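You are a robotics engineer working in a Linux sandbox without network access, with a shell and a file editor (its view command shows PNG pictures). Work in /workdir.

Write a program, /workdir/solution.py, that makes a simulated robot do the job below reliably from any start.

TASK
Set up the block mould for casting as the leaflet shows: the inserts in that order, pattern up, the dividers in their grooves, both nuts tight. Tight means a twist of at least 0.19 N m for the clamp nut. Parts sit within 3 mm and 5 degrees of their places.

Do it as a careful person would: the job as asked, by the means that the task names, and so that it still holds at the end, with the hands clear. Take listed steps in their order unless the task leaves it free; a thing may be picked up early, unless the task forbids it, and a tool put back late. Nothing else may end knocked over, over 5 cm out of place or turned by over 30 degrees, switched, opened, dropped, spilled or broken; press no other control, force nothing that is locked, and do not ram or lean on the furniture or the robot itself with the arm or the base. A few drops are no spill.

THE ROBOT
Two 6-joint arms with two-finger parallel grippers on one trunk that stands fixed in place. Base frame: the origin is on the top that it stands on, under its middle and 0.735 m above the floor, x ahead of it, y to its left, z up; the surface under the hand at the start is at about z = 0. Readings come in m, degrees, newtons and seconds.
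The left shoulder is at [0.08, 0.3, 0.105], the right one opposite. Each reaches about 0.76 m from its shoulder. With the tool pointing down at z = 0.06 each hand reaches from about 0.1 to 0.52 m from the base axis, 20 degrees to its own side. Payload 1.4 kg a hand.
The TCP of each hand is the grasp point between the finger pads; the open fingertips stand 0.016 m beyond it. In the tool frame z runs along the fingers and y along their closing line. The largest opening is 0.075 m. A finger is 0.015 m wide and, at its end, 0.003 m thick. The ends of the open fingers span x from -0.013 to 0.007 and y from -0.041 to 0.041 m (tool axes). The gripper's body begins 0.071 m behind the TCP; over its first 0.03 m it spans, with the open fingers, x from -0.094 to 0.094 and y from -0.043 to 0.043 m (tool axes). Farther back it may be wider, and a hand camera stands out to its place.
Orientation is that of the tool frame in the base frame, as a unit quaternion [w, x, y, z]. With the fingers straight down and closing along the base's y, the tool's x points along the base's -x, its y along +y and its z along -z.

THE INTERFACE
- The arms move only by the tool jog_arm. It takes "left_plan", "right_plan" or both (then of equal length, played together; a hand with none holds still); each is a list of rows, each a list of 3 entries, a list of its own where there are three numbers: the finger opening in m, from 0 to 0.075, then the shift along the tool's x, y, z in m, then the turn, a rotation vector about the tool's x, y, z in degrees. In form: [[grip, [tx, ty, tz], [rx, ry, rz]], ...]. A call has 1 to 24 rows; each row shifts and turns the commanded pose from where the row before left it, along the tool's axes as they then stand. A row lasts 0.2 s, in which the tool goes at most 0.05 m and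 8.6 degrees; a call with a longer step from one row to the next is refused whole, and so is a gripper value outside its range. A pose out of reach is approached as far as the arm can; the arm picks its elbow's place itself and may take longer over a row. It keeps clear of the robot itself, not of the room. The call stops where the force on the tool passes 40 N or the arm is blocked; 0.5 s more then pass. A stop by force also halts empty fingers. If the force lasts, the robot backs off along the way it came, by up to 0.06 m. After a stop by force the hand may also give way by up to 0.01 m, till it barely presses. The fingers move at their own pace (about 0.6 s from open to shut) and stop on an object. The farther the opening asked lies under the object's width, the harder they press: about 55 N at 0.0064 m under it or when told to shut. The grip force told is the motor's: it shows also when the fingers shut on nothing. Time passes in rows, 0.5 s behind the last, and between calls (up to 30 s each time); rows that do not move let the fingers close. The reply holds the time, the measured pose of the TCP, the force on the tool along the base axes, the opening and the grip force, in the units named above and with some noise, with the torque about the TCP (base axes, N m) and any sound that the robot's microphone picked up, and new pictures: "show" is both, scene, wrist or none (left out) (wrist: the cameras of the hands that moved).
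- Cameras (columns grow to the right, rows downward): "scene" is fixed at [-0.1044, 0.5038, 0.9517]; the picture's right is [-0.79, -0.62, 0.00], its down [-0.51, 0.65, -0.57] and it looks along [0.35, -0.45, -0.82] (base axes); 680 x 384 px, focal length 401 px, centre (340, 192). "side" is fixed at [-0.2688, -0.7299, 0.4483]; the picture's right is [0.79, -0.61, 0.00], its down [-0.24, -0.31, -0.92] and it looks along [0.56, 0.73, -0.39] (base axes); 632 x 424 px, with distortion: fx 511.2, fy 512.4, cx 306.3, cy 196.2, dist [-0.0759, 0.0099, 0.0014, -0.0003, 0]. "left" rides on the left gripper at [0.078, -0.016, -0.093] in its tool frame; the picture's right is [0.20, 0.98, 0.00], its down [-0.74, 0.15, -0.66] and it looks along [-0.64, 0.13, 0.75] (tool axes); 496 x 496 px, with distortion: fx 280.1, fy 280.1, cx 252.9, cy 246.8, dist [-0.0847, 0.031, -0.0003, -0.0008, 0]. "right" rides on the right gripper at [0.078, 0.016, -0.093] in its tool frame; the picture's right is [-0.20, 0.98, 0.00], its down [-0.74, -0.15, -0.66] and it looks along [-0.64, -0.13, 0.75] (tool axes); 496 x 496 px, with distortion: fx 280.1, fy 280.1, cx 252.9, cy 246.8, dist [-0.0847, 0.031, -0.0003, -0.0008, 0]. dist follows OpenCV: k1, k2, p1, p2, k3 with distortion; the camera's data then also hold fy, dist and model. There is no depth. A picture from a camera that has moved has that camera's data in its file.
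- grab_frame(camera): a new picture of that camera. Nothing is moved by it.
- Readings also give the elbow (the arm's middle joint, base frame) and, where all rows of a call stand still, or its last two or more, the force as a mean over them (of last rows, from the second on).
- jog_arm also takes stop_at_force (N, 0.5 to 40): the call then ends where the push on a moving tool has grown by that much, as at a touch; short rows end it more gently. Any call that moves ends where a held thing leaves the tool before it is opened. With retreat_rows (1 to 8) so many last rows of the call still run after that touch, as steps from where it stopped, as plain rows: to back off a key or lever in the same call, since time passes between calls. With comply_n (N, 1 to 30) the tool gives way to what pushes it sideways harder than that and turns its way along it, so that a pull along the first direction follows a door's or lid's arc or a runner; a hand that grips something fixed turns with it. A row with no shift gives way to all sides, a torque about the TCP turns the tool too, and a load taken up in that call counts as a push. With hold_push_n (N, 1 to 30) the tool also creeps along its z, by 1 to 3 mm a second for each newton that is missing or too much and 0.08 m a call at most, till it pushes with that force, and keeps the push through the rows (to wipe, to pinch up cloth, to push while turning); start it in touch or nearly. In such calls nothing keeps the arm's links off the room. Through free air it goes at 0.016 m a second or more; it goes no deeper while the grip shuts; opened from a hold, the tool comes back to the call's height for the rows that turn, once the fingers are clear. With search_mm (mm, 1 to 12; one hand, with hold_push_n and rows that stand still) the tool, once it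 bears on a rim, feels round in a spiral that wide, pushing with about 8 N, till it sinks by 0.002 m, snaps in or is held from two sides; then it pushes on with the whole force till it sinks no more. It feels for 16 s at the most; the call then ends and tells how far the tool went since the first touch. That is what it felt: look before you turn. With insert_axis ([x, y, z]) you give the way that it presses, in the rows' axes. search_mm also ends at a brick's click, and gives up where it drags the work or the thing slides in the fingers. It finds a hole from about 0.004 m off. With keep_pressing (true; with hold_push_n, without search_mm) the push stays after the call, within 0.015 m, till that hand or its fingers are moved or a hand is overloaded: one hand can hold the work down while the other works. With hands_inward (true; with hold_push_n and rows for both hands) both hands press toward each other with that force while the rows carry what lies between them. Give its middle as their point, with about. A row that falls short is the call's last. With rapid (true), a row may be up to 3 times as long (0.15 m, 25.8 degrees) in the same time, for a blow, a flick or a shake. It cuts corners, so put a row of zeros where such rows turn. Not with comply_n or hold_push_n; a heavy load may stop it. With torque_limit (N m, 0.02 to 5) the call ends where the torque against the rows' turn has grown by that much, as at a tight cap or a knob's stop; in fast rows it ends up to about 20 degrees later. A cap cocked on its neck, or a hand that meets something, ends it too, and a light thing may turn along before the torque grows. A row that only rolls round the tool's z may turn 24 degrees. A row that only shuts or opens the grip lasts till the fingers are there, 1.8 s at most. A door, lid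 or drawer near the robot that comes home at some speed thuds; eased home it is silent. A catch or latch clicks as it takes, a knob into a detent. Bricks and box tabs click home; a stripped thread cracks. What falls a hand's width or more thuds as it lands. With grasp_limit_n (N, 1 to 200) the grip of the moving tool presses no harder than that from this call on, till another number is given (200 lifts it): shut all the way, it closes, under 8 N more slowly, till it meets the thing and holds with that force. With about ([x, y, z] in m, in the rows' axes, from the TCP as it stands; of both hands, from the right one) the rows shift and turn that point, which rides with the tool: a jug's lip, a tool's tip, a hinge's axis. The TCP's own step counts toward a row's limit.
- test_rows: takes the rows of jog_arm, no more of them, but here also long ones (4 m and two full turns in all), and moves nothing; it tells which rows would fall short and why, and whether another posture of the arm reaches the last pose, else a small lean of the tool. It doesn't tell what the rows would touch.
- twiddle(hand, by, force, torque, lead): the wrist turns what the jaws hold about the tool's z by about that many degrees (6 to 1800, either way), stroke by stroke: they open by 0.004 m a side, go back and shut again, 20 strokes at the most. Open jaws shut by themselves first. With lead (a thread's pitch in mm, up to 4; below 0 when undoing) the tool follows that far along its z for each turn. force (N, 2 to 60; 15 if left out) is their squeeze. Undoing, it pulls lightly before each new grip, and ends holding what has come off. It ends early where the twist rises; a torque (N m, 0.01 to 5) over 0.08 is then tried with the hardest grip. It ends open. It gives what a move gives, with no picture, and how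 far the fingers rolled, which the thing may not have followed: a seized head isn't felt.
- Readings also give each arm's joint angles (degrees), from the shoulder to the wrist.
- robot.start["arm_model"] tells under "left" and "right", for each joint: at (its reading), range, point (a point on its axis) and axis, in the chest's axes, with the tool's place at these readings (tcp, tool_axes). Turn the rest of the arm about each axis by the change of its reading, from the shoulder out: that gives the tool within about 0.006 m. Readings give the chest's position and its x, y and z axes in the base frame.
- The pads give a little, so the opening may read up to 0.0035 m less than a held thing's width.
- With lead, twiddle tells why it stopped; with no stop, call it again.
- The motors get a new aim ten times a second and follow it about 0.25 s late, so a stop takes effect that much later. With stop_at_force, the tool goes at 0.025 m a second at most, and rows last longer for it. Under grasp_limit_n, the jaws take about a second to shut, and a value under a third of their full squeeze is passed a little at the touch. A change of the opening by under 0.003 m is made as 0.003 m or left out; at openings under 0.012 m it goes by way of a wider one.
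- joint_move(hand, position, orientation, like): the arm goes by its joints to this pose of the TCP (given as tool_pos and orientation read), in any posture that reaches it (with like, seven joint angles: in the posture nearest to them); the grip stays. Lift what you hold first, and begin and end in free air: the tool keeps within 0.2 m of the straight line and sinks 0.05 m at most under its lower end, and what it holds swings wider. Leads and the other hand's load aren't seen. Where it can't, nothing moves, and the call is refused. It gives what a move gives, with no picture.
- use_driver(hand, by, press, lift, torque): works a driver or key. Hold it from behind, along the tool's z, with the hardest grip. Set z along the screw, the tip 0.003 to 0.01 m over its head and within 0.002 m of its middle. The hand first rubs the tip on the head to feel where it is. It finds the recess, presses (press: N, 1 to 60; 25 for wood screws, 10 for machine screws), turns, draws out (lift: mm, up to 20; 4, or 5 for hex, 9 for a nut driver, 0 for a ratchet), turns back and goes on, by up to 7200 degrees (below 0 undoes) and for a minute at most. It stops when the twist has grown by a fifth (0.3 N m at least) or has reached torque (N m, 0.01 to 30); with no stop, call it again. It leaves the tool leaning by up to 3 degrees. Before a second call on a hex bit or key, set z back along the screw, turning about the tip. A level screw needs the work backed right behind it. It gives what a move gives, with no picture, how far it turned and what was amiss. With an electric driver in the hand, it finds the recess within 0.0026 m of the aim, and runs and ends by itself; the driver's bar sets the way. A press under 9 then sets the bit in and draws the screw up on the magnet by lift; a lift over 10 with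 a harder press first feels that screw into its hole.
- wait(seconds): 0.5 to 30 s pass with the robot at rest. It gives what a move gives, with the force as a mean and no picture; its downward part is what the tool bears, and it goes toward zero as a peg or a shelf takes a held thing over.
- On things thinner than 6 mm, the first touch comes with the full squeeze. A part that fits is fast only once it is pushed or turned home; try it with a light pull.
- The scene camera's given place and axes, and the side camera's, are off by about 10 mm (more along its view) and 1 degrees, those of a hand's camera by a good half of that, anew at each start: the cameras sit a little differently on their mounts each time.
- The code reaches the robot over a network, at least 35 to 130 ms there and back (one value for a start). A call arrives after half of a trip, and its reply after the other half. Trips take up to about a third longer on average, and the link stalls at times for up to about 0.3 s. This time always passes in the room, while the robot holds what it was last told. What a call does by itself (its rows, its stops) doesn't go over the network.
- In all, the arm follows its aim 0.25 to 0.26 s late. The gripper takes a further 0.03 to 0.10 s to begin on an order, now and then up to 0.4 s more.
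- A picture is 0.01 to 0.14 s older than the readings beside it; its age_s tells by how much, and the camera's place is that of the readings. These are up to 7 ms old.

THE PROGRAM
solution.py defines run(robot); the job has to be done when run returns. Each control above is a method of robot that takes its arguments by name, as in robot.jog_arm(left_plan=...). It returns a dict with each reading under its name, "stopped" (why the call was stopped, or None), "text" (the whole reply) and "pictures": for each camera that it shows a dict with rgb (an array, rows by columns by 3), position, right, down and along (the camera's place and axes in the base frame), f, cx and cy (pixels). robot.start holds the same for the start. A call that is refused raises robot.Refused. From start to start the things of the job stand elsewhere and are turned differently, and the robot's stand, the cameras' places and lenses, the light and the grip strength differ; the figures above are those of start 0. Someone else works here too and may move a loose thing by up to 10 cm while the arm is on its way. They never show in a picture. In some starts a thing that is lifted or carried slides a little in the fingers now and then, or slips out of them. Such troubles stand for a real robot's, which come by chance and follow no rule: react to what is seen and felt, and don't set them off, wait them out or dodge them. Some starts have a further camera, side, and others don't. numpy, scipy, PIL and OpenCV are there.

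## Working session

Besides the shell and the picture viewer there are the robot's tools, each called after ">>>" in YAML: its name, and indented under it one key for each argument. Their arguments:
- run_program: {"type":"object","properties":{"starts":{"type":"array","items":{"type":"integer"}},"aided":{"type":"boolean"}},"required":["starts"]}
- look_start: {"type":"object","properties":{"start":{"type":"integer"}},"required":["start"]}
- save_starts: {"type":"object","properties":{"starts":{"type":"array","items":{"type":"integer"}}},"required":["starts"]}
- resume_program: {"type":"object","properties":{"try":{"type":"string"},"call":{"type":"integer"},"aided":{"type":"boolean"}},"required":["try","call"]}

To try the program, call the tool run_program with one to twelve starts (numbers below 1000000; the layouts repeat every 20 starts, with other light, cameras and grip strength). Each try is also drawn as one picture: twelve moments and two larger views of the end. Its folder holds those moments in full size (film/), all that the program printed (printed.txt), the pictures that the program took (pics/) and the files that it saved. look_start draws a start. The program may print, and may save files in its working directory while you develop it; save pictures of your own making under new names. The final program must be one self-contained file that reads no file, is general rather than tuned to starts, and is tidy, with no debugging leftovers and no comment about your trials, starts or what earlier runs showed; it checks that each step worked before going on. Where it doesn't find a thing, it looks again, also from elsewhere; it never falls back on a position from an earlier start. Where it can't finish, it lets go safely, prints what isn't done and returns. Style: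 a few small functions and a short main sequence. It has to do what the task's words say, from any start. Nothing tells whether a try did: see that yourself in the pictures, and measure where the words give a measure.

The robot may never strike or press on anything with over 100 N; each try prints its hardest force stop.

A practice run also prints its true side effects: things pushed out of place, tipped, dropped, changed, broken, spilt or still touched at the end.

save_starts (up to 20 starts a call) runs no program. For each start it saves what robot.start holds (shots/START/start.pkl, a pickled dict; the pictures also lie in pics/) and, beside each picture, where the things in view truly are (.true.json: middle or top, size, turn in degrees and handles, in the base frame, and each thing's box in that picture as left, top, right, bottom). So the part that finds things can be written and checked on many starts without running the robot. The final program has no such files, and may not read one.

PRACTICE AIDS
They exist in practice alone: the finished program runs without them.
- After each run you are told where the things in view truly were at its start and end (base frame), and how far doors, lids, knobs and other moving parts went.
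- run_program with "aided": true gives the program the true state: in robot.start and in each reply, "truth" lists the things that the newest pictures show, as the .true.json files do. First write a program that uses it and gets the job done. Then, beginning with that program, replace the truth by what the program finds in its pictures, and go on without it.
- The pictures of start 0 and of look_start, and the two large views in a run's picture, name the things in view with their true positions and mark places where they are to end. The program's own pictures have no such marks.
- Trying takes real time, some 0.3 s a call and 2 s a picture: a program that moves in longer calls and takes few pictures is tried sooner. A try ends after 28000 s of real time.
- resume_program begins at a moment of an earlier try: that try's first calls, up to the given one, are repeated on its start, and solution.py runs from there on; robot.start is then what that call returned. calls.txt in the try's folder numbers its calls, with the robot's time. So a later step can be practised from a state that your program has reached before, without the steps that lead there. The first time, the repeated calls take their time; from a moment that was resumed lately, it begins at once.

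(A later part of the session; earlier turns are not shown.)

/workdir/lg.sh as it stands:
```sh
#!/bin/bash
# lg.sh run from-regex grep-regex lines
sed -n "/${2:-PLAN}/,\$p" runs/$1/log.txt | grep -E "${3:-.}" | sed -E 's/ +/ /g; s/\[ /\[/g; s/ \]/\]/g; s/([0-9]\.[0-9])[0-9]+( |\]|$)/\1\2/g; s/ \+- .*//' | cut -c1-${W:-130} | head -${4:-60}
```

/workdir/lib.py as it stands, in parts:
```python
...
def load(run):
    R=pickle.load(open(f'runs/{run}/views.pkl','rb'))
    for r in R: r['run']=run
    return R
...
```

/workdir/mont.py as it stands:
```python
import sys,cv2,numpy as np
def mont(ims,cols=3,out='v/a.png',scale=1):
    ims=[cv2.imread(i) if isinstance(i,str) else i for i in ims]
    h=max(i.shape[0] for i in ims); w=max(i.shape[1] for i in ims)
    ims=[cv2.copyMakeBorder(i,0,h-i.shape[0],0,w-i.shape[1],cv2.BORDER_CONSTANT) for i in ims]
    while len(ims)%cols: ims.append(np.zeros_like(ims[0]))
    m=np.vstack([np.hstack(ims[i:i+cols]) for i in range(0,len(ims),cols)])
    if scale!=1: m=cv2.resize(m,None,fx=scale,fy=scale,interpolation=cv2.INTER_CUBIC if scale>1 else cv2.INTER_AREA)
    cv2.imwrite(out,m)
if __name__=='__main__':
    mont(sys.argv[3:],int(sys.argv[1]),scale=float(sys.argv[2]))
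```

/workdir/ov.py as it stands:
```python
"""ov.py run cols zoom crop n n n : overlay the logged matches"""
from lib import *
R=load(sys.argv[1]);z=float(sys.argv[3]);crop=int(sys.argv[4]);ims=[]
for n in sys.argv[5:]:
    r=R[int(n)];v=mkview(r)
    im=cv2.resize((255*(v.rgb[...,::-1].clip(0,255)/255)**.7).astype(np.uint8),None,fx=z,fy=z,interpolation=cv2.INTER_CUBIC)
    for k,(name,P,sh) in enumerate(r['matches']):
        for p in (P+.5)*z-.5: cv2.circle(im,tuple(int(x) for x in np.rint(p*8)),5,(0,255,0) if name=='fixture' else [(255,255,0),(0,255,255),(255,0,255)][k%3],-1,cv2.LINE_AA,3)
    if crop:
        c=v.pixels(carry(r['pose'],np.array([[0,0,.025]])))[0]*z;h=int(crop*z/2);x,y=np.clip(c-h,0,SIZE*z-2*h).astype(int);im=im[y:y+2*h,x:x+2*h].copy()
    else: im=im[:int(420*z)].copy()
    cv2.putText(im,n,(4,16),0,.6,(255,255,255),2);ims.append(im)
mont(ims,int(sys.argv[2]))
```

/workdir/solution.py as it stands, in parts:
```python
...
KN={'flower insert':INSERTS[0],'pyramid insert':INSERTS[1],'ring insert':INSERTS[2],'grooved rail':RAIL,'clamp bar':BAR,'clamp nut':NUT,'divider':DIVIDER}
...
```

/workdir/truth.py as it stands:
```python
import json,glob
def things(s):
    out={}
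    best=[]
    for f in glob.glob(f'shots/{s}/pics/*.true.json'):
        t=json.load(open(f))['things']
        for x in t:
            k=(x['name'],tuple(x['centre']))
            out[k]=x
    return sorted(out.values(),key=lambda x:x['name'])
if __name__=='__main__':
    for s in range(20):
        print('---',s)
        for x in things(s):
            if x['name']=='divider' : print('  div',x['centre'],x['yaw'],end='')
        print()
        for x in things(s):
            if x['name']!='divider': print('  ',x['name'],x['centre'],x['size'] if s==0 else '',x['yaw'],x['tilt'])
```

>>> run_program:
  starts: [7,0,6,8]
  aided: true

```text
start 7: the program ran to its end; ended at 326 s after 213 calls; force stops 0; side effects: none; picture: runs/020_start7/film.png
truly, at the start (base frame, m): flower insert middle [0.228, 0.5, 0.019], turned 36.0 degrees; pyramid insert middle [0.167, 0.325, 0.018], turned 155.0 degrees; ring insert middle [0.199, 0.125, 0.019], turned 173.0 degrees; grooved rail middle [0.333, 0.451, 0.029], turned -104.0 degrees; clamp bar middle [0.38, -0.14, 0.021], turned -91.0 degrees; grooved rail middle [0.498, 0.492, 0.029], turned 90.0 degrees; clamp bar middle [0.44, -0.14, 0.021], turned -89.0 degrees; divider middle [0.26, -0.055, 0.029], turned -90.0 degrees; divider middle [0.26, -0.1, 0.029], turned -90.0 degrees; divider middle [0.26, -0.145, 0.029], turned -90.0 degrees; divider middle [0.26, -0.19, 0.029], turned -90.0 degrees; clamp nut middle [0.092, 0.04, 0.008], turned -4.0 degrees; clamp nut middle [0.399, -0.302, 0.011], turned 177.0 degrees; mould base middle [0.33, 0.16, 0.045], turned -90.0 degrees; block mould work board middle [0.35, 0.16, 0.011], turned -90.0 degrees; leaflet middle [0.648, 0.065, 0.133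], turned -89.0 degrees
truly, at the end (base frame, m): flower insert middle [0.33, 0.217, 0.027], turned -90.0 degrees; pyramid insert middle [0.33, 0.161, 0.027], turned 180.0 degrees; ring insert middle [0.33, 0.105, 0.027], turned 90.0 degrees; grooved rail middle [0.366, 0.161, 0.042], turned 90.0 degrees; clamp bar middle [0.38, -0.14, 0.021], turned -91.0 degrees; grooved rail middle [0.498, 0.492, 0.029], turned 90.0 degrees; clamp bar middle [0.44, -0.14, 0.021], turned -89.0 degrees; divider middle [0.26, -0.055, 0.029], turned -90.0 degrees; divider middle [0.26, -0.1, 0.029], turned -90.0 degrees; divider middle [0.26, -0.145, 0.029], turned -90.0 degrees; divider middle [0.26, -0.19, 0.029], turned -90.0 degrees; clamp nut middle [0.092, 0.04, 0.008], turned -4.0 degrees; clamp nut middle [0.399, -0.302, 0.011], turned 177.0 degrees; mould base middle [0.33, 0.16, 0.045], turned -90.0 degrees; block mould work board middle [0.35, 0.16, 0.011], turned -90.0 degrees; leaflet middle [0.648, 0.065, 0.133], turned -89.0 degrees
EXC

start 0: the program ran to its end; ended at 1719 s after 938 calls; force stops 0; side effects: none; picture: runs/020_start0/film.png
truly, at the start (base frame, m): flower insert middle [0.171, 0.205, 0.019], turned -82.0 degrees; pyramid insert middle [0.162, 0.373, 0.017], turned 146.0 degrees; ring insert middle [0.15, -0.075, 0.014], turned 90.0 degrees; grooved rail middle [0.341, 0.423, 0.029], turned -85.0 degrees; clamp bar middle [0.38, -0.29, 0.021], turned -91.0 degrees; grooved rail middle [0.506, 0.352, 0.029], turned 165.0 degrees; clamp bar middle [0.44, -0.29, 0.021], turned -89.0 degrees; divider middle [0.26, -0.205, 0.029], turned -90.0 degrees; divider middle [0.26, -0.25, 0.029], turned -90.0 degrees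; divider middle [0.26, -0.295, 0.029], turned -90.0 degrees; divider middle [0.26, -0.34, 0.029], turned -90.0 degrees; clamp nut middle [0.16, -0.415, 0.01], turned 81.0 degrees; clamp nut middle [0.355, -0.449, 0.011], turned -164.0 degrees; mould base middle [0.33, 0.01, 0.045], turned -90.0 degrees; block mould work board middle [0.35, 0.01, 0.011], turned -90.0 degrees; leaflet middle [0.653, -0.005, 0.133], turned -90.0 degrees
truly, at the end (base frame, m): flower insert middle [0.329, 0.066, 0.027], turned 180.0 degrees; pyramid insert middle [0.329, 0.01, 0.027], turned -90.0 degrees; ring insert middle [0.329, -0.046, 0.027], turned 0.0 degrees; grooved rail middle [0.292, 0.01, 0.042], turned -90.0 degrees; clamp bar middle [0.366, 0.01, 0.066], turned 90.0 degrees; grooved rail middle [0.365, 0.009, 0.042], turned 90.0 degrees; clamp bar middle [0.291, 0.01, 0.066], turned -90.0 degrees; divider middle [0.328, 0.094, 0.042], turned -91.0 degrees; divider middle [0.327, -0.075, 0.042], turned -91.0 degrees; divider middle [0.328, 0.038, 0.042], turned -91.0 degrees; divider middle [0.328, -0.018, 0.042], turned -91.0 degrees; clamp nut middle [0.29, 0.01, 0.078], turned -14.0 degrees; clamp nut middle [0.366, 0.009, 0.078], turned -72.0 degrees
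The mould is set up.

start 6: the program ran to its end; ended at 146 s after 95 calls; force stops 0; side effects: none; picture: runs/020_start6/film.png
truly, at the start (base frame, m): flower insert middle [0.263, 0.05, 0.019], turned 117.0 degrees; pyramid insert middle [0.127, 0.111, 0.01], turned -106.0 degrees; ring insert middle [0.217, 0.312, 0.018], turned 162.0 degrees; grooved rail middle [0.558, 0.231, 0.029], turned -95.0 degrees; clamp bar middle [0.43, -0.39, 0.021], turned -91.0 degrees; grooved rail middle [0.488, 0.155, 0.029], turned 88.0 degrees; clamp bar middle [0.49, -0.39, 0.021], turned -89.0 degrees; divider middle [0.31, -0.305, 0.029], turned -90.0 degrees; divider middle [0.31, -0.35, 0.029], turned -90.0 degrees; divider middle [0.31, -0.395, 0.029], turned -90.0 degrees; divider middle [0.31, -0.44, 0.029], turned -90.0 degrees; clamp nut middle [0.306, -0.257, 0.017], turned 5.0 degrees; clamp nut middle [0.367, -0.339, 0.017], turned -97.0 degrees; block mould work board middle [0.4, -0.09, 0.011], turned -90.0 degrees; mould base middle [0.38, -0.09, 0.045], turned -90.0 degrees; leaflet middle [0.698, -0.129, 0.133], turned -89.0 degrees
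truly, at the end (base frame, m): flower insert middle [0.381, -0.033, 0.027], turned 90.0 degrees; pyramid insert middle [0.127, 0.111, 0.01], turned -106.0 degrees; ring insert middle [0.217, 0.312, 0.018], turned 162.0 degrees; grooved rail middle [0.558, 0.231, 0.029], turned -95.0 degrees; clamp bar middle [0.43, -0.39, 0.021], turned -91.0 degrees; grooved rail middle [0.488, 0.155, 0.029], turned 88.0 degrees; clamp bar middle [0.49, -0.39, 0.021], turned -89.0 degrees; divider middle [0.31, -0.305, 0.029], turned -90.0 degrees; divider middle [0.31, -0.35, 0.029], turned -90.0 degrees; divider middle [0.31, -0.395, 0.029], turned -90.0 degrees; divider middle [0.31, -0.44, 0.029], turned -90.0 degrees; clamp nut middle [0.306, -0.257, 0.017], turned 5.0 degrees; clamp nut middle [0.367, -0.339, 0.017], turned -97.0 degrees; mould base middle [0.38, -0.09, 0.045], turned -90.0 degrees; block mould work board middle [0.4, -0.09, 0.011], turned -90.0 degrees; leaflet middle [0.698, -0.129, 0.133], turned -89.0 degrees
EXC

start 8: the program ran to its end; ended at 877 s after 507 calls; force stops 0; side effects: none; picture: runs/020_start8/film.png
truly, at the start (base frame, m): flower insert middle [0.277, 0.255, 0.019], turned -13.0 degrees; pyramid insert middle [0.197, 0.481, 0.019], turned 20.0 degrees; ring insert middle [0.207, 0.036, 0.019], turned -93.0 degrees; grooved rail middle [0.352, 0.355, 0.029], turned -89.0 degrees; clamp bar middle [0.38, -0.24, 0.021], turned -91.0 degrees; grooved rail middle [0.448, 0.345, 0.029], turned -79.0 degrees; clamp bar middle [0.44, -0.24, 0.021], turned -89.0 degrees; divider middle [0.26, -0.155, 0.029], turned -90.0 degrees; divider middle [0.26, -0.2, 0.029], turned -90.0 degrees; divider middle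 [0.26, -0.245, 0.029], turned -90.0 degrees; divider middle [0.26, -0.29, 0.029], turned -90.0 degrees; clamp nut middle [0.146, -0.357, 0.013], turned -99.0 degrees; clamp nut middle [0.39, -0.4, 0.01], turned -10.0 degrees; mould base middle [0.33, 0.06, 0.045], turned -90.0 degrees; block mould work board middle [0.35, 0.06, 0.011], turned -90.0 degrees; leaflet middle [0.656, 0.045, 0.133], turned -90.0 degrees
truly, at the end (base frame, m): flower insert middle [0.33, 0.116, 0.027], turned -90.0 degrees; pyramid insert middle [0.331, 0.06, 0.027], turned 0.0 degrees; ring insert middle [0.33, 0.004, 0.027], turned -90.0 degrees; grooved rail middle [0.366, 0.06, 0.042], turned 90.0 degrees; clamp bar middle [0.368, 0.06, 0.066], turned -90.0 degrees; grooved rail middle [0.293, 0.06, 0.042], turned -90.0 degrees; clamp bar middle [0.293, 0.06, 0.066], turned -90.0 degrees; divider middle [0.33, 0.144, 0.042], turned -90.0 degrees; divider middle [0.329, 0.088, 0.042], turned -90.0 degrees; divider middle [0.33, -0.024, 0.042], turned -90.0 degrees; divider middle [0.33, 0.032, 0.042], turned -90.0 degrees; clamp nut middle [0.146, -0.357, 0.013], turned -99.0 degrees; clamp nut middle [0.39, -0.4, 0.01], turned -10.0 degrees
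Stopped: the nut could not be placed. Not done: nut, nut.
```

```bash
cd /workdir; tail -12 runs/020_start7/log.txt | cut -c1-160; tail -6 runs/020_start6/log.txt | cut -c1-160; for s in 0 8; do echo == $s; W=150 ./lg.sh 020_start$s "0 ready" "TROUB|RESULT|RETRY|SOUND|REACH|SWEEP|PLAN.*False|CHECKPOINT 1[1-3]" 45; done
```

```text
         ~~~~^^^^^^^
  File "solution.py", line 1524, in run
    work(cell, steps)
    ~~~~^^^^^^^^^^^^^
  File "solution.py", line 1516, in work
    DEV.save(cell, "%d %s" % (len(STEPS) - len(steps), kind.name))  #dev
    ~~~~~~~~^^^^^^^^^^^^^^^^^^^^^^^^^^^^^^^^^^^^^^^^^^^^^^^^^^^^^^
  File "solution.py", line 1568, in save
    pickle.dump(st,open('ck%d.pkl'%s.robot.calls,'wb'));s.log('CHECKPOINT',name,'call',s.robot.calls,'t',max(a.reply['time_s'] for a in cell.arms))
    ~~~~~~~~~~~^^^^^^^^^^^^^^^^^^^^^^^^^^^^^^^^^^^^^^^^
_pickle.PicklingError: Can't pickle <class '<run_path>.Arm'>: import of module '<run_path>' failed

    ~~~~~~~~^^^^^^^^^^^^^^^^^^^^^^^^^^^^^^^^^^^^^^^^^^^^^^^^^^^^^^
  File "solution.py", line 1568, in save
    pickle.dump(st,open('ck%d.pkl'%s.robot.calls,'wb'));s.log('CHECKPOINT',name,'call',s.robot.calls,'t',max(a.reply['time_s'] for a in cell.arms))
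    ~~~~~~~~~~~^^^^^^^^^^^^^^^^^^^^^^^^^^^^^^^^^^^^^^^^
_pickle.PicklingError: Can't pickle <class '<run_path>.Arm'>: import of module '<run_path>' failed

== 0
RESULT flower insert v34 0.9 0.9 proud -0.2 [-0.1 0.7 -0.5 0.4 -0.4 0.0] TRUE [1. 1. 0.] tilt 0 dyaw 0.0
PLAN pyramid insert False None None None
TROUBLE the pyramid insert cannot be reached TRUE [-1.1 2.7 7.4] tilt 14 dyaw 2.2
PLAN pyramid insert False left [0. 4.7 24. 116.4 -116.4 20.5] [288.1 194.3 9.5 0. 0. -1.7]
RESULT pyramid insert v50 0.9 0.9 proud -0.2 [0.5 0.4 -0.2 -0.1 -0.0 0.0] TRUE [1. 1. 0.] tilt 0 dyaw 0.0
RESULT ring insert v57 0.7 0.7 proud -0.4 [0.5 -0.4 -0.4 -0.0 -0.1 0.2] TRUE [1. 1. 0.] tilt 0 dyaw 0.0
RETRY rail TRUE [4. -0. 59.5] tilt 1 dyaw 1.0
RESULT rail v67 0.9 0.8 proud -3.9 [0.1 0.4 -11.0 3.6 -0.3 0.1] TRUE [1. -0. 0.5] tilt 0 dyaw 0.0
RESULT rail v73 0.8 0.6 proud -8.4 [0.0 5.6 -12.8 -2.2 -0.3 0.3] TRUE [-0. -0. 0.5] tilt 0 dyaw 0.0
RESULT divider v81 0.7 0.7 proud 1.3 [0.0 0.3 0.9 -0.6 0.6 -0.4] TRUE [-1. 1. 0.5] tilt 0 dyaw 0.0
RESULT divider v89 0.7 0.8 proud -4.3 [-0.0 0.0 -4.3 0.0 0.0 -0.0] TRUE [-0. 1. 0.5] tilt 0 dyaw 0.0
RESULT divider v98 0.6 0.7 proud -4.1 [0.0 -0.0 -4.1 0.5 -0.1 -0.3] TRUE [-1. 1. 0.5] tilt 0 dyaw -1.0
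RESULT divider v106 0.7 0.8 proud -1.4 [0. -0.2 -1.4 0.8 -0.0 -0.0] TRUE [-1. 0. 0.5] tilt 0 dyaw -1.0
RESULT clamp bar v114 0.9 0.9 proud -0.0 [-0.4 -0.1 -0.7 -0.3 -0.3 0.1] TRUE [-0. 1. 0.5] tilt 0 dyaw 0.0
RESULT clamp bar v121 0.9 0.8 proud 0.1 [-0.5 -0.6 -0.0 -0. 1.0 -0.0] TRUE [-0. -0. 0.5] tilt 0 dyaw 0.0
CHECKPOINT 11 clamp bar call 489 t 837.7
RESULT nut v130 0.6 0.7 proud 0.1 [-0.4 -0.3 -0.5 0.0 3.0 -0.] TRUE [0. 0. -0.] tilt 0
SWEEP right 19 pitch 21
CHECKPOINT 12 nut call 725 t 1320.7
RETRY nut TRUE [2. 2. 11.5] tilt 3
RESULT nut v160 0.7 0.7 proud -0.3 [-0.2 -0.1 -0.7 0.4 -2.1 -0.] TRUE [-0. -0. -0.] tilt 0
SWEEP right 23 pitch 7
CHECKPOINT 13 nut call 937 t 1713.2
== 8
RESULT flower insert v33 0.8 0.8 proud -0.2 [0.3 0.1 -0.4 -0.3 0.2 -0.0] TRUE [0. 0. 0.] tilt 0 dyaw 0.0
RESULT pyramid insert v40 0.7 0.7 proud 0.6 [-0.1 -0.6 0.2 0.3 -0.4 -0.3] TRUE [0. 1. 0.] tilt 0 dyaw 0.0
RESULT ring insert v48 0.5 0.5 proud -0.2 [-0.6 0.1 -0.4 -0.2 0.2 0.2] TRUE [1. 1. 0.] tilt 0 dyaw 0.0
RESULT rail v55 0.7 0.7 proud 0.8 [0.5 1.1 -2.1 1.3 -0.9 0.2] TRUE [0. 1. 0.5] tilt 0 dyaw 0.0
RESULT rail v61 0.8 0.6 proud -7.9 [-0.2 -0.3 -14.9 -3.5 -0.9 0.5] TRUE [-0. 1. 0.5] tilt 0 dyaw 0.0
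RESULT divider v69 0.7 0.6 proud 2.3 [0.0 -0.0 2.0 1.0 -0.4 0.0] TRUE [1. -1. 0.5] tilt 0 dyaw 0.0
RESULT divider v78 0.6 0.7 proud -3.9 [-0.1 -0.1 -4.1 0.7 0.3 0.5] TRUE [-1. 0. 0.5] tilt 0 dyaw 0.0
RESULT divider v86 0.7 0.7 proud -2.6 [0.0 0.1 -2.6 -0.4 -0.0 -0.0] TRUE [0. 1. 0.5] tilt 0 dyaw 0.0
RESULT divider v93 0.7 0.7 proud -2.5 [-0.0 0. -2.5 0.1 0.0 0.0] TRUE [0. 0. 0.5] tilt 0 dyaw 0.0
RESULT clamp bar v101 0.8 0.8 proud -2.9 [-0.3 -8.1 -3.1 -0.0 -0.6 0.0] TRUE [0. 0. 0.5] tilt 0 dyaw 0.0
RESULT clamp bar v107 0.8 0.9 proud 0.0 [-0.0 -0.3 -0.3 -0.1 0.6 -0.1] TRUE [1. 0. 0.5] tilt 0 dyaw 0.0
CHECKPOINT 11 clamp bar call 412 t 710.2
PLAN nut False None None None
TROUBLE the nut cannot be reached TRUE [12.5 6.9 0.5] tilt 90
PLAN nut False None None None
TROUBLE the nut cannot be reached TRUE [29.5 -453.7 -36.] tilt 15
PLAN nut False None None None
TROUBLE the nut cannot be reached TRUE [35.6 -459.9 -41.2] tilt 15
PLAN nut False None None None
TROUBLE the nut cannot be reached TRUE [29.7 -454.3 -35.4] tilt 15
PLAN nut False None None None
TROUBLE the nut cannot be reached TRUE [35.3 -458.6 -40.8] tilt 15
PLAN nut False None None None
TROUBLE the nut cannot be reached TRUE [29.8 -451.1 -36.7] tilt 15
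PLAN nut False None None None
TROUBLE the nut cannot be reached TRUE [29.2 -453.2 -35.6] tilt 15
PLAN nut False None None None
TROUBLE the nut cannot be reached TRUE [35.5 -460.2 -41.] tilt 15
PLAN nut False None None None
TROUBLE the nut cannot be reached TRUE [33.4 -453.5 -37.9] tilt 15
PLAN nut False None None None
TROUBLE the nut cannot be reached TRUE [35.6 -460.3 -41.2] tilt 15
```

View /workdir/runs/020_start0/film.png

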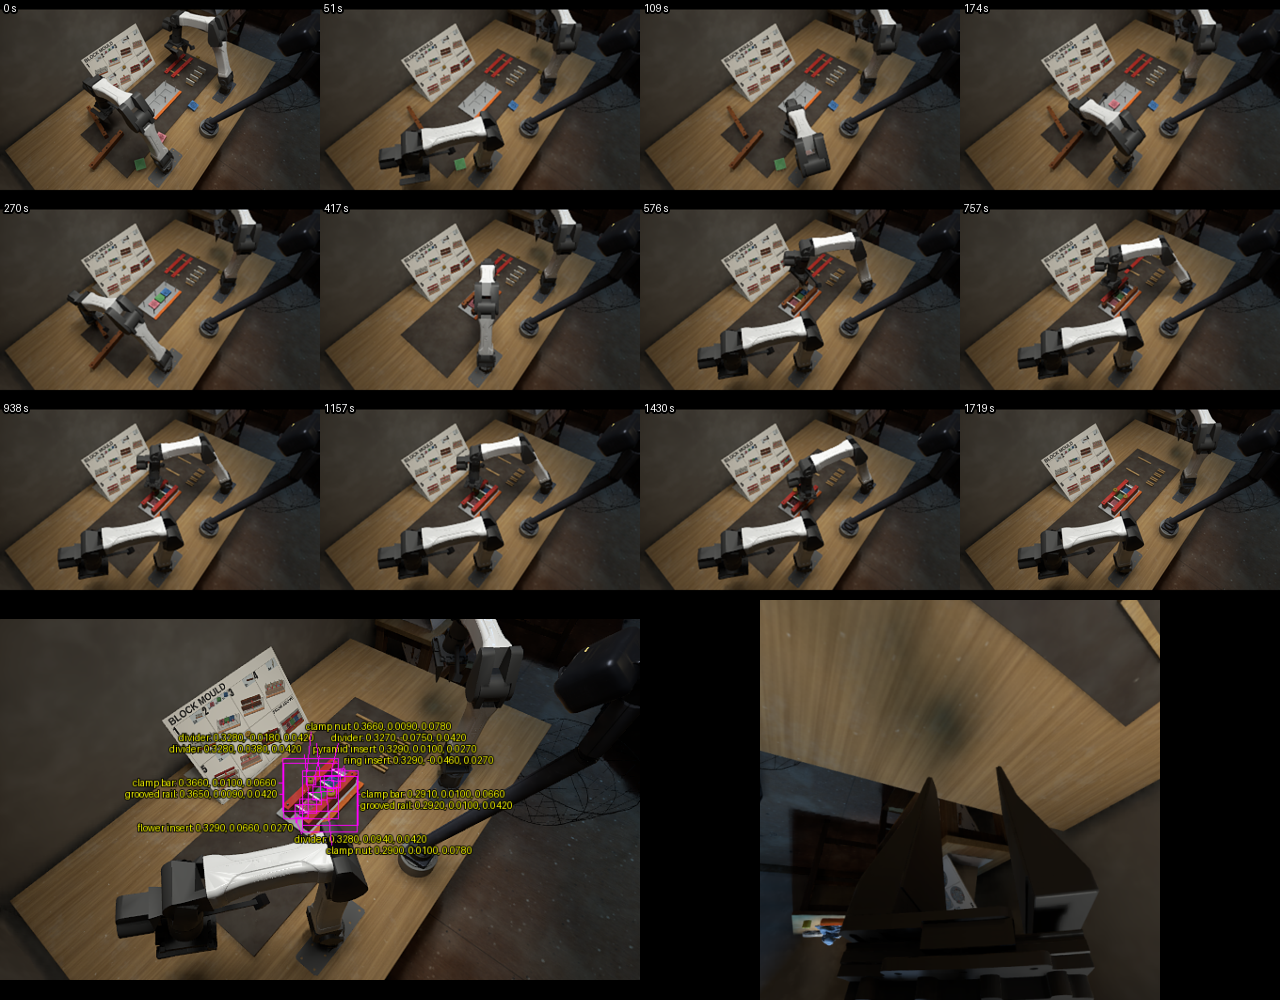

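```bash
cd /workdir && cat tplan.py; W=150 ./lg.sh 020_start8 "11 clamp" "seen|PLAN" 8; W=130 ./lg.sh 020_start0 "SWEEP" "stroke|wrench|jog" 42
```

```text
from lib import *
exec(open('src/z_main.py').read())
from truth import things
DEV.log=lambda *a:None
def truth_cell(s,tr=None):
    class Rb: start=pickle.load(open('shots/%d/start.pkl'%s,'rb'))
    c=Cell(Rb);tr=tr or things(s)
    b=[t for t in tr if t['name']=='mould base'][0]['centre'];c.board=c.plate=shift(b[0],b[1],PLATE_TOP)
    for t in tr:
        if t['name'] in KN:
            k=KN[t['name']];c.parts.append(Part(k,shift(*t['centre'])@turn('z',t['yaw']+(-90 if k is RAIL else 90))@(turn('y',t['tilt']) if k is NUT else np.eye(4))@inv(k.middle)))
    return c
if __name__=='__main__':
  for s in map(int,sys.argv[1:]):
    c=truth_cell(s);o=[];steps=list(STEPS);t0=time.time()
    while steps:
        k=steps[0][0];goals=c.plate@np.array([p for kk,p in steps if kk is k]);steps.pop(0)
        if not c.spare(k): o.append(k.name[:3]+':none');continue
        part=choose(c,k,goals);cost,arm,grasp,target=direct_move(c,part,goals[0]);w=''
        if arm is None:
            cost,arm,grasp,target=detour(c,part,goals[0])
            if arm is None: o.append(k.name[:3]+':FAIL');part.pose=goals[0];part.placed=True;continue
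            w='%s%.0f>'%(arm.side[0],cost);part.pose=target if k is not NUT else shift(*target[:2,3],BOARD_TOP)
            cost,arm,grasp,target=direct_move(c,part,goals[0])
        o.append(k.name[:3]+':'+w+('%s%.0f'%(arm.side[0],cost) if arm else 'FAIL'));part.pose=goals[0];part.placed=True
        if k is NUT:
            part.placed=False;a,sw=best_sweep(c,part,goals[0]);part.placed=True;o[-1]+='(%s%d,%.0f)'%(a.side[0],len(sw)*8-8,180-tilt_of(sw[0]))
    print(s,' '.join(o),'%.0fs'%(time.time()-t0),flush=True)
PLAN nut False None None None
 seen v110 nut 0.6 0.5 tilt 43 0 TRUE [29.5 -453.7 -36.] tilt 15
PLAN nut False None None None
 seen v113 nut 0.7 0.6 tilt 121 0 TRUE [35.6 -459.9 -41.2] tilt 15
PLAN nut False None None None
 seen v116 nut 0.5 0.4 tilt 37 0 TRUE [29.7 -454.3 -35.4] tilt 15
PLAN nut False None None None
 seen v119 nut 0.7 0.6 tilt 121 0 TRUE [35.3 -458.6 -40.8] tilt 15
 stroke h 6.0 False False 25.7 920.2 TRUE [0. 0. 0.5] tilt 0
 stroke h 5.7 False False 24.5 946.7 TRUE [0. 0. -0.2] tilt 0
 stroke h 5.6 False False 24.5 971.9 TRUE [0. 0. -0.1] tilt 0
 stroke h 5.0 False False 24.5 997.2 TRUE [0. 0. -0.5] tilt 0
 stroke h 4.7 False False 24.5 1018.3 TRUE [0. 0. -0.2] tilt 0
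 stroke h 4.5 False False 24.5 1039.5 TRUE [0. 0. 0.] tilt 0
 stroke h 4.0 False False 24.5 1057.0 TRUE [0. 0. -0.5] tilt 0
 stroke h 3.5 False False 24.5 1074.7 TRUE [0. 0. -0.] tilt 0
 stroke h 3.4 False False 24.5 1100.1 TRUE [0. 0. 0.1] tilt 0
 stroke h 3.1 False False 24.5 1121.7 TRUE [0. 0. -0.6] tilt 0
 stroke h 2.8 False False 24.5 1143.5 TRUE [0. 0. -0.3] tilt 0
 stroke h 2.4 False False 24.5 1165.1 TRUE [0. 0. -0.9] tilt 0
 stroke h 2.0 False False 24.5 1187.1 TRUE [0. 0. -0.5] tilt 0
 stroke h 1.5 False False 24.5 1209.1 TRUE [0. 0. 0.] tilt 0
 stroke h 1.1 False False 24.5 1230.6 TRUE [0. 0. -0.6] tilt 0
 stroke h 0.4 False False 24.5 1255.0 TRUE [0. 0. 0.1] tilt 0
 jog right 24 {'torque_limit': 0.2} F [-1.1, -1.3, -2.0] t 1267.2 | stopped in row 4 (right hand): the torque grew by the amount a
 stroke h 0.0 True False 24.5 1267.2 TRUE [0. 0. 0.5] tilt 0
 wrench 1 [0.03, 0.04, -0.0]
 wrench 2 [0.0, 0.02, 0.0]
 wrench 3 [0.0, 0.04, 0.0]
 wrench 4 [-0.05, 0.06, -0.0]
 wrench 5 [0.0, -0.03, -0.1]
 wrench 6 [-0.28, 0.26, 0.0]
 wrench 7 [-0.02, 0.02, 0.0]
 wrench 8 [-0.26, 0.3, 0.1]
 wrench 9 [-0.26, 0.21, 0.1]
 wrench 10 [0.08, -0.06, 0.1]
 wrench 11 [-0.19, 0.27, 0.1]
 wrench 12 [-0.23, 0.3, 0.1]
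 wrench 13 [-0.09, 0.26, 0.2]
 wrench 14 [0.13, -0.33, 0.1]
 wrench 15 [-0.14, 0.18, 0.2]
 wrench 16 [0.16, -0.34, 0.1]
 wrench 17 [0.0, -0.09, 0.2]
 wrench 18 [0.08, -0.23, 0.2]
 wrench 19 [-0.04, -0.02, 0.2]
 wrench 20 [0.2, -0.28, 0.2]
 wrench 21 [0.08, -0.28, 0.2]
 wrench 22 [0.09, -0.3, 0.2]
 wrench 23 [0.02, -0.02, 0.2]
 wrench 24 [0.1, -0.26, 0.2]
```

```bash
cd /workdir && grep -E "wrench|stroke h 0|SOUND" runs/020_start0/log.txt | awk '{ if ($1=="wrench") {gsub(/\]/,"",$5); printf "%s ", $5} else print "\n" $0}' | cut -c1-330; python3 ov.py 020_start8 2 1 0 110 113; ls runs/020_start0 | grep -v "^v"| head -30 | tr '\n' ' '
```

```text
  stroke h 0.4 False False 24.5 1255.0 TRUE [0.  0.  0.1] tilt 0

  stroke h 0.0 True False 24.5 1267.2 TRUE [0.  0.  0.5] tilt 0
-0.03 0.01 0.01 -0.04 -0.1 0.0 0.02 0.14 0.16 0.17 0.16 0.19 0.23 0.14 0.25 0.16 0.22 0.2 0.21 0.24 0.25 0.26 0.22 0.28 0.28 0.33 0.33 0.31 0.32 0.33 0.42 0.4 0.42 0.41 0.42 0.52 
  stroke h 0.0 False True 24.2 1317.7 TRUE [0.  0.  0.5] tilt 0

  stroke h 0.8 False False 24.5 1617.0 TRUE [-0.   0.  -0.3] tilt 0

  stroke h 0.3 True False 24.8 1629.6 TRUE [-0.   0.   0.2] tilt 0
0.1 0.14 0.19 0.24 0.24 0.2 0.27 0.28 0.3 0.27 0.29 0.3 0.31 0.28 0.35 0.33 0.33 0.31 0.24 0.28 0.21 0.26 0.22 0.19 0.18 0.13 0.08 0.1 -0.19 -0.1 -0.03 0.02 0.03 0.11 0.11 0.17 0.24 0.3 0.3 
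  stroke h 0.1 False False 23.9 1683.1 TRUE [-0.   0.   0.4] tilt 0

  stroke h 0.0 True False 25.4 1694.7 TRUE [-0.   0.   0.5] tilt 0
0.17 0.19 0.3 0.35 0.4 0.39 0.45 0.44 0.45 0.5 
  stroke h 0.0 False True 25.1 1709.9 TRUE [-0.   0.   0.5] tilt 0
calls.txt ck161.pkl ck187.pkl ck239.pkl ck275.pkl ck310.pkl ck345.pkl ck384.pkl ck418.pkl ck458.pkl ck489.pkl ck59.pkl ck725.pkl ck85.pkl ck937.pkl film film.png log.txt pics printed.txt solution.py truth.pkl 
```

View /workdir/v/a.png

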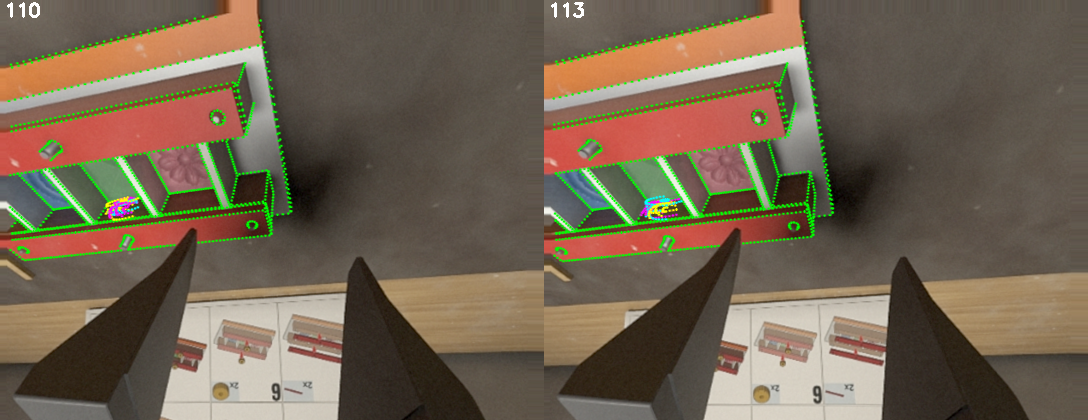

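```bash
cd /workdir && python3 - <<'E'
from lib import *
R=load('020_start0')
for r in R[130:]:
    n=[t for t in r['truth'] if t['name']=='clamp nut' and t['centre'][2]>.07]
    b=[t for t in r['truth'] if t['name']=='mould base']
    if r['n'] in range(143,152) or r['n']>170: print(r['n'],round(r['time']),[(t['centre'],t['yaw']) for t in n],b and (b[0]['centre'][:2],b[0]['yaw']))
print(n[0])
E
python3 ov.py 020_start0 4 2.5 110 146 148 177 178
```

```text
143 1174 [([0.368, 0.01, 0.079], 130.0)] ([0.33, 0.01], -90.0)
144 1196 [([0.368, 0.01, 0.079], -6.0)] ([0.33, 0.01], -90.0)
145 1218 [([0.368, 0.01, 0.079], -140.0)] ([0.33, 0.01], -90.0)
146 1240 [([0.368, 0.01, 0.078], 85.0)] ([0.33, 0.01], -90.0)
147 1264 [([0.368, 0.01, 0.078], -48.0)] ([0.33, 0.01], -90.0)
148 1271 [([0.368, 0.01, 0.078], -50.0)] ([0.33, 0.01], -90.0)
149 1326 [([0.368, 0.01, 0.078], -72.0)] []
150 1329 [([0.368, 0.01, 0.078], -72.0)] []
151 1340 [([0.368, 0.01, 0.078], -72.0)] []
171 1583 [([0.291, 0.01, 0.079], 34.0), ([0.367, 0.01, 0.078], -72.0)] ([0.329, 0.01], -90.0)
172 1606 [([0.291, 0.01, 0.078], -146.0), ([0.367, 0.01, 0.078], -72.0)] ([0.329, 0.01], -90.0)
173 1624 [([0.291, 0.01, 0.078], 34.0), ([0.367, 0.01, 0.078], -72.0)] ([0.329, 0.01], -90.0)
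174 1634 [([0.291, 0.01, 0.078], 5.0), ([0.367, 0.01, 0.078], -72.0)] ([0.329, 0.01], -90.0)
175 1687 [([0.291, 0.01, 0.078], -8.0), ([0.367, 0.01, 0.078], -72.0)] ([0.329, 0.01], -90.0)
176 1698 [([0.291, 0.01, 0.078], -8.0), ([0.367, 0.01, 0.078], -72.0)] ([0.329, 0.01], -90.0)
{'name': 'clamp nut', 'centre': [0.291, 0.01, 0.078], 'size': [0.027, 0.027, 0.016], 'yaw': -8.0, 'tilt': 0, 'foot_top_z': [0.07, 0.086]}Traceback (most recent call last):
  File "/workdir/ov.py", line 5, in <module>
    r=R[int(n)];v=mkview(r)
      ~^^^^^^^^
IndexError: list index out of range
```

View /workdir/v/a.png

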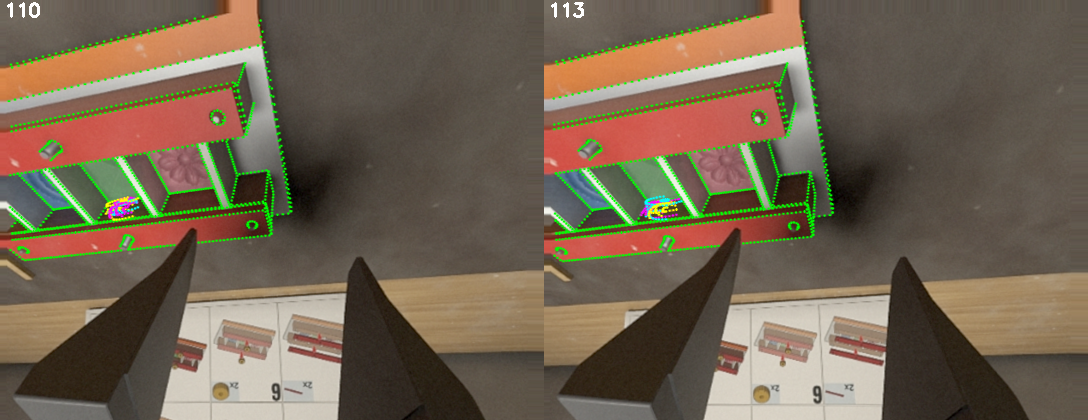

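```bash
cd /workdir && ls -l --time-style=full-iso runs/020_start0/v000.png runs/020_start0/v176.png runs/020_start0/film.png runs/020_start0/solution.py runs/019_start3/film.png | awk '{print $7,$9}'; cat truth.py; python3 - <<'E'
from lib import *
from truth import things
for s in range(20):
    print(s,[(t['name'][:7],t['centre'],t.get('tilt')) for t in things(s) if t['name'] in KN and min(norm(np.array(t['centre'][:2])-f) for f in ([.06,.3],[.06,-.3],[0,0]))<.15])
E
```

```text
00:00:00.000000000 runs/019_start3/film.png
00:00:00.000000000 runs/020_start0/film.png
22:15:54.891036742 runs/020_start0/solution.py
22:16:03.927318666 runs/020_start0/v000.png
23:26:08.090692021 runs/020_start0/v176.png
import json,glob
def things(s):
    out={}
    best=[]
    for f in glob.glob(f'shots/{s}/pics/*.true.json'):
        t=json.load(open(f))['things']
        for x in t:
            k=(x['name'],tuple(x['centre']))
            out[k]=x
    return sorted(out.values(),key=lambda x:x['name'])
if __name__=='__main__':
    for s in range(20):
        print('---',s)
        for x in things(s):
            if x['name']=='divider' : print('  div',x['centre'],x['yaw'],end='')
        print()
        for x in things(s):
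            if x['name']!='divider': print('  ',x['name'],x['centre'],x['size'] if s==0 else '',x['yaw'],x['tilt'])
0 [('flower ', [0.171, 0.205, 0.019], 0), ('pyramid', [0.162, 0.373, 0.017], 14)]
1 []
2 [('flower ', [0.163, 0.191, 0.01], 0)]
3 [('flower ', [0.131, 0.177, 0.01], 0)]
4 []
5 [('ring in', [0.175, 0.365, 0.019], 0)]
6 []
7 [('clamp n', [0.092, 0.04, 0.008], 0), ('pyramid', [0.167, 0.325, 0.018], 17)]
8 [('clamp n', [0.146, -0.357, 0.013], 90)]
9 []
10 [('clamp n', [0.206, -0.278, 0.017], 0)]
11 []
12 [('pyramid', [0.207, 0.279, 0.016], 14)]
13 []
14 [('pyramid', [0.15, 0.338, 0.014], 12)]
15 []
16 []
17 []
18 []
19 []
```

```bash
cd /workdir && python3 - <<'E'
from lib import *
for run in ('020_start0','020_start8','018_start7'):
    R=load(run);T=[os.path.getmtime('runs/%s/v%03d.png'%(run,r['n'])) for r in R]
    print(run,[(r['n'],round(r['time']),round(t-T[0])) for r,t in list(zip(R,T))[::12]])
E
nproc; free -g | head -2; uptime
```

```text
020_start0 [(0, 10, 0), (12, 42, 47), (24, 82, 101), (36, 146, 202), (48, 213, 313), (60, 273, 411), (72, 391, 625), (84, 502, 846), (96, 604, 1035), (108, 709, 1248), (120, 820, 1478), (132, 929, 1774), (144, 1196, 2685), (156, 1364, 3311), (168, 1526, 3729)]
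020_start8 [(0, 9, 0), (12, 41, 48), (24, 86, 114), (36, 147, 209), (48, 207, 317), (60, 311, 508), (72, 413, 703), (84, 509, 877), (96, 606, 1082), (108, 723, 1319), (120, 787, 1434), (132, 851, 1562)]
018_start7 [(0, 9, 0), (12, 41, 71), (24, 86, 160), (36, 149, 297), (48, 191, 371), (60, 248, 461), (72, 307, 542), (84, 366, 624), (96, 412, 688)]
2
               total        used        free      shared  buff/cache   available
Mem:               3           0           3           0           0           3
 23:30:11 up  5:32,  0 users,  load average: 0.09, 0.02, 0.01
```

```bash
cd /workdir && awk '$2>1100 && $2<1146' runs/020_start0/calls.txt | tr '\n' ';'; echo; awk '$2>1583 && $2<1625' runs/020_start0/calls.txt | tr '\n' ';'; echo; W=140 ./lg.sh 020_start0 "stroke h 3.4" "." 9;  W=140 ./lg.sh 020_start0 "CHECKPOINT 6" "." 50 | cut -c1-110
```

```text
607 1100.1 s jog_arm;608 1100.9 s jog_arm;609 1101.9 s jog_arm;610 1107.5 s jog_arm;611 1108.9 s jog_arm;612 1109.0 s grab_frame;613 1113.3 s jog_arm;614 1114.7 s jog_arm;615 1120.3 s jog_arm;616 1121.7 s jog_arm;617 1122.5 s jog_arm;618 1123.5 s jog_arm;619 1128.9 s jog_arm;620 1130.6 s jog_arm;621 1130.7 s grab_frame;622 1135.0 s jog_arm;623 1136.7 s jog_arm;624 1142.1 s jog_arm;625 1143.5 s jog_arm;626 1144.5 s jog_arm;627 1145.5 s jog_arm;
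845 1583.1 s grab_frame;846 1587.8 s jog_arm;847 1591.8 s jog_arm;848 1593.2 s jog_arm;849 1598.4 s jog_arm;850 1599.2 s jog_arm;851 1600.2 s jog_arm;852 1605.7 s jog_arm;853 1605.8 s grab_frame;854 1610.2 s jog_arm;855 1611.8 s jog_arm;856 1617.0 s jog_arm;857 1617.8 s jog_arm;858 1618.8 s jog_arm;859 1624.3 s jog_arm;860 1624.4 s grab_frame;
 stroke h 3.4 False False 24.5 1100.1 TRUE [0. 0. 0.1] tilt 0
 v140 fixture n571 0.7 [-0.0 0.1 0.2 -0.1 0.1 0.0]
 v140 nut n42 0.5 [0.0 0.0 -0.2 -0.0 -0. 0.]
 settle 1.4 [-0.8 -0.5 -0.9 -0.0 0.1 -0.1] lag [-0.1 0.7 -2.3 1.5 -0.2 -0.2]
 stroke h 3.1 False False 24.5 1121.7 TRUE [0. 0. -0.6] tilt 0
 v141 fixture n552 0.7 [-0.0 -0.1 -0.1 0.1 -0.0 0.0]
 v141 nut n39 0.5 [0.1 0.0 -0.3 -0.0 -0. 0.]
 settle 1.8 [-0.1 -0.1 -1.7 -0.1 0.1 0.0] lag [-0.1 0.6 -2.4 1.5 -0.2 -0.2]
 stroke h 2.8 False False 24.5 1143.5 TRUE [0. 0. -0.3] tilt 0
CHECKPOINT 6 divider call 310 t 485.2
PLAN divider True right [-4.6 0. 43.5 0. 166. 0.] [323.4 41.2 21.5 0. 0. -1.7]
 travel right 1 clear 16 [1.8 -20.5 128. 57.5 -1.4 -1.7]
 v82 divider n94 0.8 [-0.3 -4.6 -2.6 -0.7 0.3 0.3]
 v82 divider n94 0.8 [-0.2 -4.6 -2.8 -0.8 0.3 0.3]
 inspect v82 fit 0.8 [] [-0.4 -4.8 -2.6 -0.7 0.3 0.3]
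 v83 divider n101 0.8 [-0.0 0.3 -0.3 -0.3 -0.0 -0.1]
 pick v83 fit 0.8 tilt 1 TRUE [0.8 3.6 2.5] tilt 0 dyaw 0.1
 settle 3.1 [1.4 -1.9 1.8 -0.2 -0.3 -0.1] lag [0.1 0.1 -0.3 -0.0 0.0 0.1]
 settle 0.6 [-0.6 -0.1 0.1 -0.0 0.0 -0.0] lag [0.1 0.1 -0.3 -0.1 0. 0.1]
 closed 5.0 55.6 [-0.5 0. 0.3 0. -0.0 0.]
 v84 divider n70 0.7 [-0.4 -0.0 -0.1 -0.1 -0.6 -0.]
 v84 divider n70 0.7 [-0.3 -0.0 -0.4 -0.0 -0.8 -0.0]
 held fit 0.7 0.7 v84 0 [-0.9 -0.0 0.2 -0.1 -0.6 -0.] TRUE [0.1 4.3 1.8] tilt 1 dyaw 0.1
 travel right 3 clear 23 [51.0 36.3 56.1 78.5 8.7 46.4]
 v85 fixture n772 0.8 [-0.1 -0.6 -0.0 0.1 -0.2 0.0]
 v85 divider n83 0.8 [-0.5 -0.0 0.0 0.1 -0.4 -0.]
 v85 divider n83 0.8 [-0.6 -0.0 0.2 0.0 -0.4 -0.0]
 held fit 0.8 0.8 v85 1 [-1.0 -0.0 0.3 0.1 -0.5 -0.] TRUE [-1.3 1. 1.3] tilt 1 dyaw 0.1
 off [-3.6 2.0 4.0 0.2 7.3 -0.0] 5.2
 settle 2.7 [-2.1 1.6 -1.6 -0.1 0.0 0.2] lag [-0.0 0.1 -0.4 -0.1 -0.0 0.1]
 settle 1.9 [-1.8 -0.2 0.1 -0.0 0.0 0.0] lag [-0.0 0.2 -0.6 -0.0 -0.0 0.0]
 v86 fixture n745 0.8 [0.1 0.9 -0.8 -0.1 -0.0 0.0]
 v86 divider n80 0.8 [-0.5 -0.0 0.0 0.1 -0.5 0.1]
 v86 divider n83 0.8 [-1.1 -0.0 0.3 0.1 0.9 0.1]
 held fit 0.8 0.8 v86 1 [-1.0 0.0 0.4 0.1 -0.6 0.1] TRUE [-1.4 0.3 1.5] tilt 6 dyaw 0.1
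 off [-1.4 -1.3 -0.3 -0.1 -0.0 -0.0] 1.9
 settle 1.8 [-1.6 -0.0 -2.2 -0.1 0.0 -0.1] lag [-0.1 0.2 -0.8 0.0 -0.1 -0.0]
 settle 0.7 [-0.1 -0.6 -0.4 -0.0 -0.0 -0.1] lag [-0.1 0.3 -1.0 0.1 -0.1 -0.1]
 v87 fixture n720 0.7 [-0.3 -0.3 0.4 0.1 -0.0 -0.0]
 v87 divider n85 0.9 [-0.5 -0.0 0.1 0.1 -0.5 0.0]
 v87 divider n85 0.9 [-0.8 -0.1 0.6 0.1 -0.4 0.0]
 held fit 0.9 0.9 v87 1 [-1.0 -0.0 0.4 0.1 -0.5 0.0] TRUE [-1.2 0.3 1.2] tilt 6 dyaw 0.1
 off [-0.6 -0.2 -0.1 0.0 0.0 -0.1] 0.7
 v88 fixture n641 0.7 [2.2 1.4 -0.0 -0.3 -0.0 -0.2]
 v88 divider n58 0.8 [-0.7 -0.0 -0.0 0.1 -1.0 0.0]
 v88 divider n51 0.6 [-3.9 0.0 -3.1 -0.1 7.7 0.0]
 held fit 0.8 0.6 v88 1 [-1.1 -0.0 0.2 0.1 -1.0 0.0] TRUE [-1.7 0.5 1.6] tilt 0 dyaw -0.6
 sunk TRUE [-0. 1. 29.5] tilt 0 dyaw 0.0
 down 0 [1.8 -0.6 22.9 0.1 -0.3 -0.5] [2.0, 1.4, 0.9]
 down 0 [1.3 -0.6 16.4 0.0 -0.2 0.2] [0.8, 1.5, 0.5]
 down 0 [0.8 0.3 11.3 0.2 -0.5 -0.3] [2.2, 2.6, 0.9]
 down 0 [0.5 -0.2 2.4 -0.0 -0.2 -0.0] [0.5, 1.9, 0.7]
 down 0 [1.7 0.2 -0.6 0.3 -0.6 -0.2] [1.1, 1.3, 4.1]
 down 0 [1.7 -0.1 -0.8 0.3 -0.3 -0.0] [0.3, -0.4, 0.5]
 v89 fixture n598 0.6 [-1.0 -1.2 -0.0 0.1 -0.0 0.3]
 v89 divider n35 0.7 [-0. 0.6 -0.0 -0. -0. 0.0]
 v89 divider n36 0.8 [-0. 0.0 -4.3 0.0 0.0 -0.0]
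RESULT divider v89 0.7 0.8 proud -4.3 [-0.0 0.0 -4.3 0.0 0.0 -0.0] TRUE [-0. 1. 0.5] tilt 0 dyaw 0.0
CHECKPOINT 7 divider call 345 t 554.4
```

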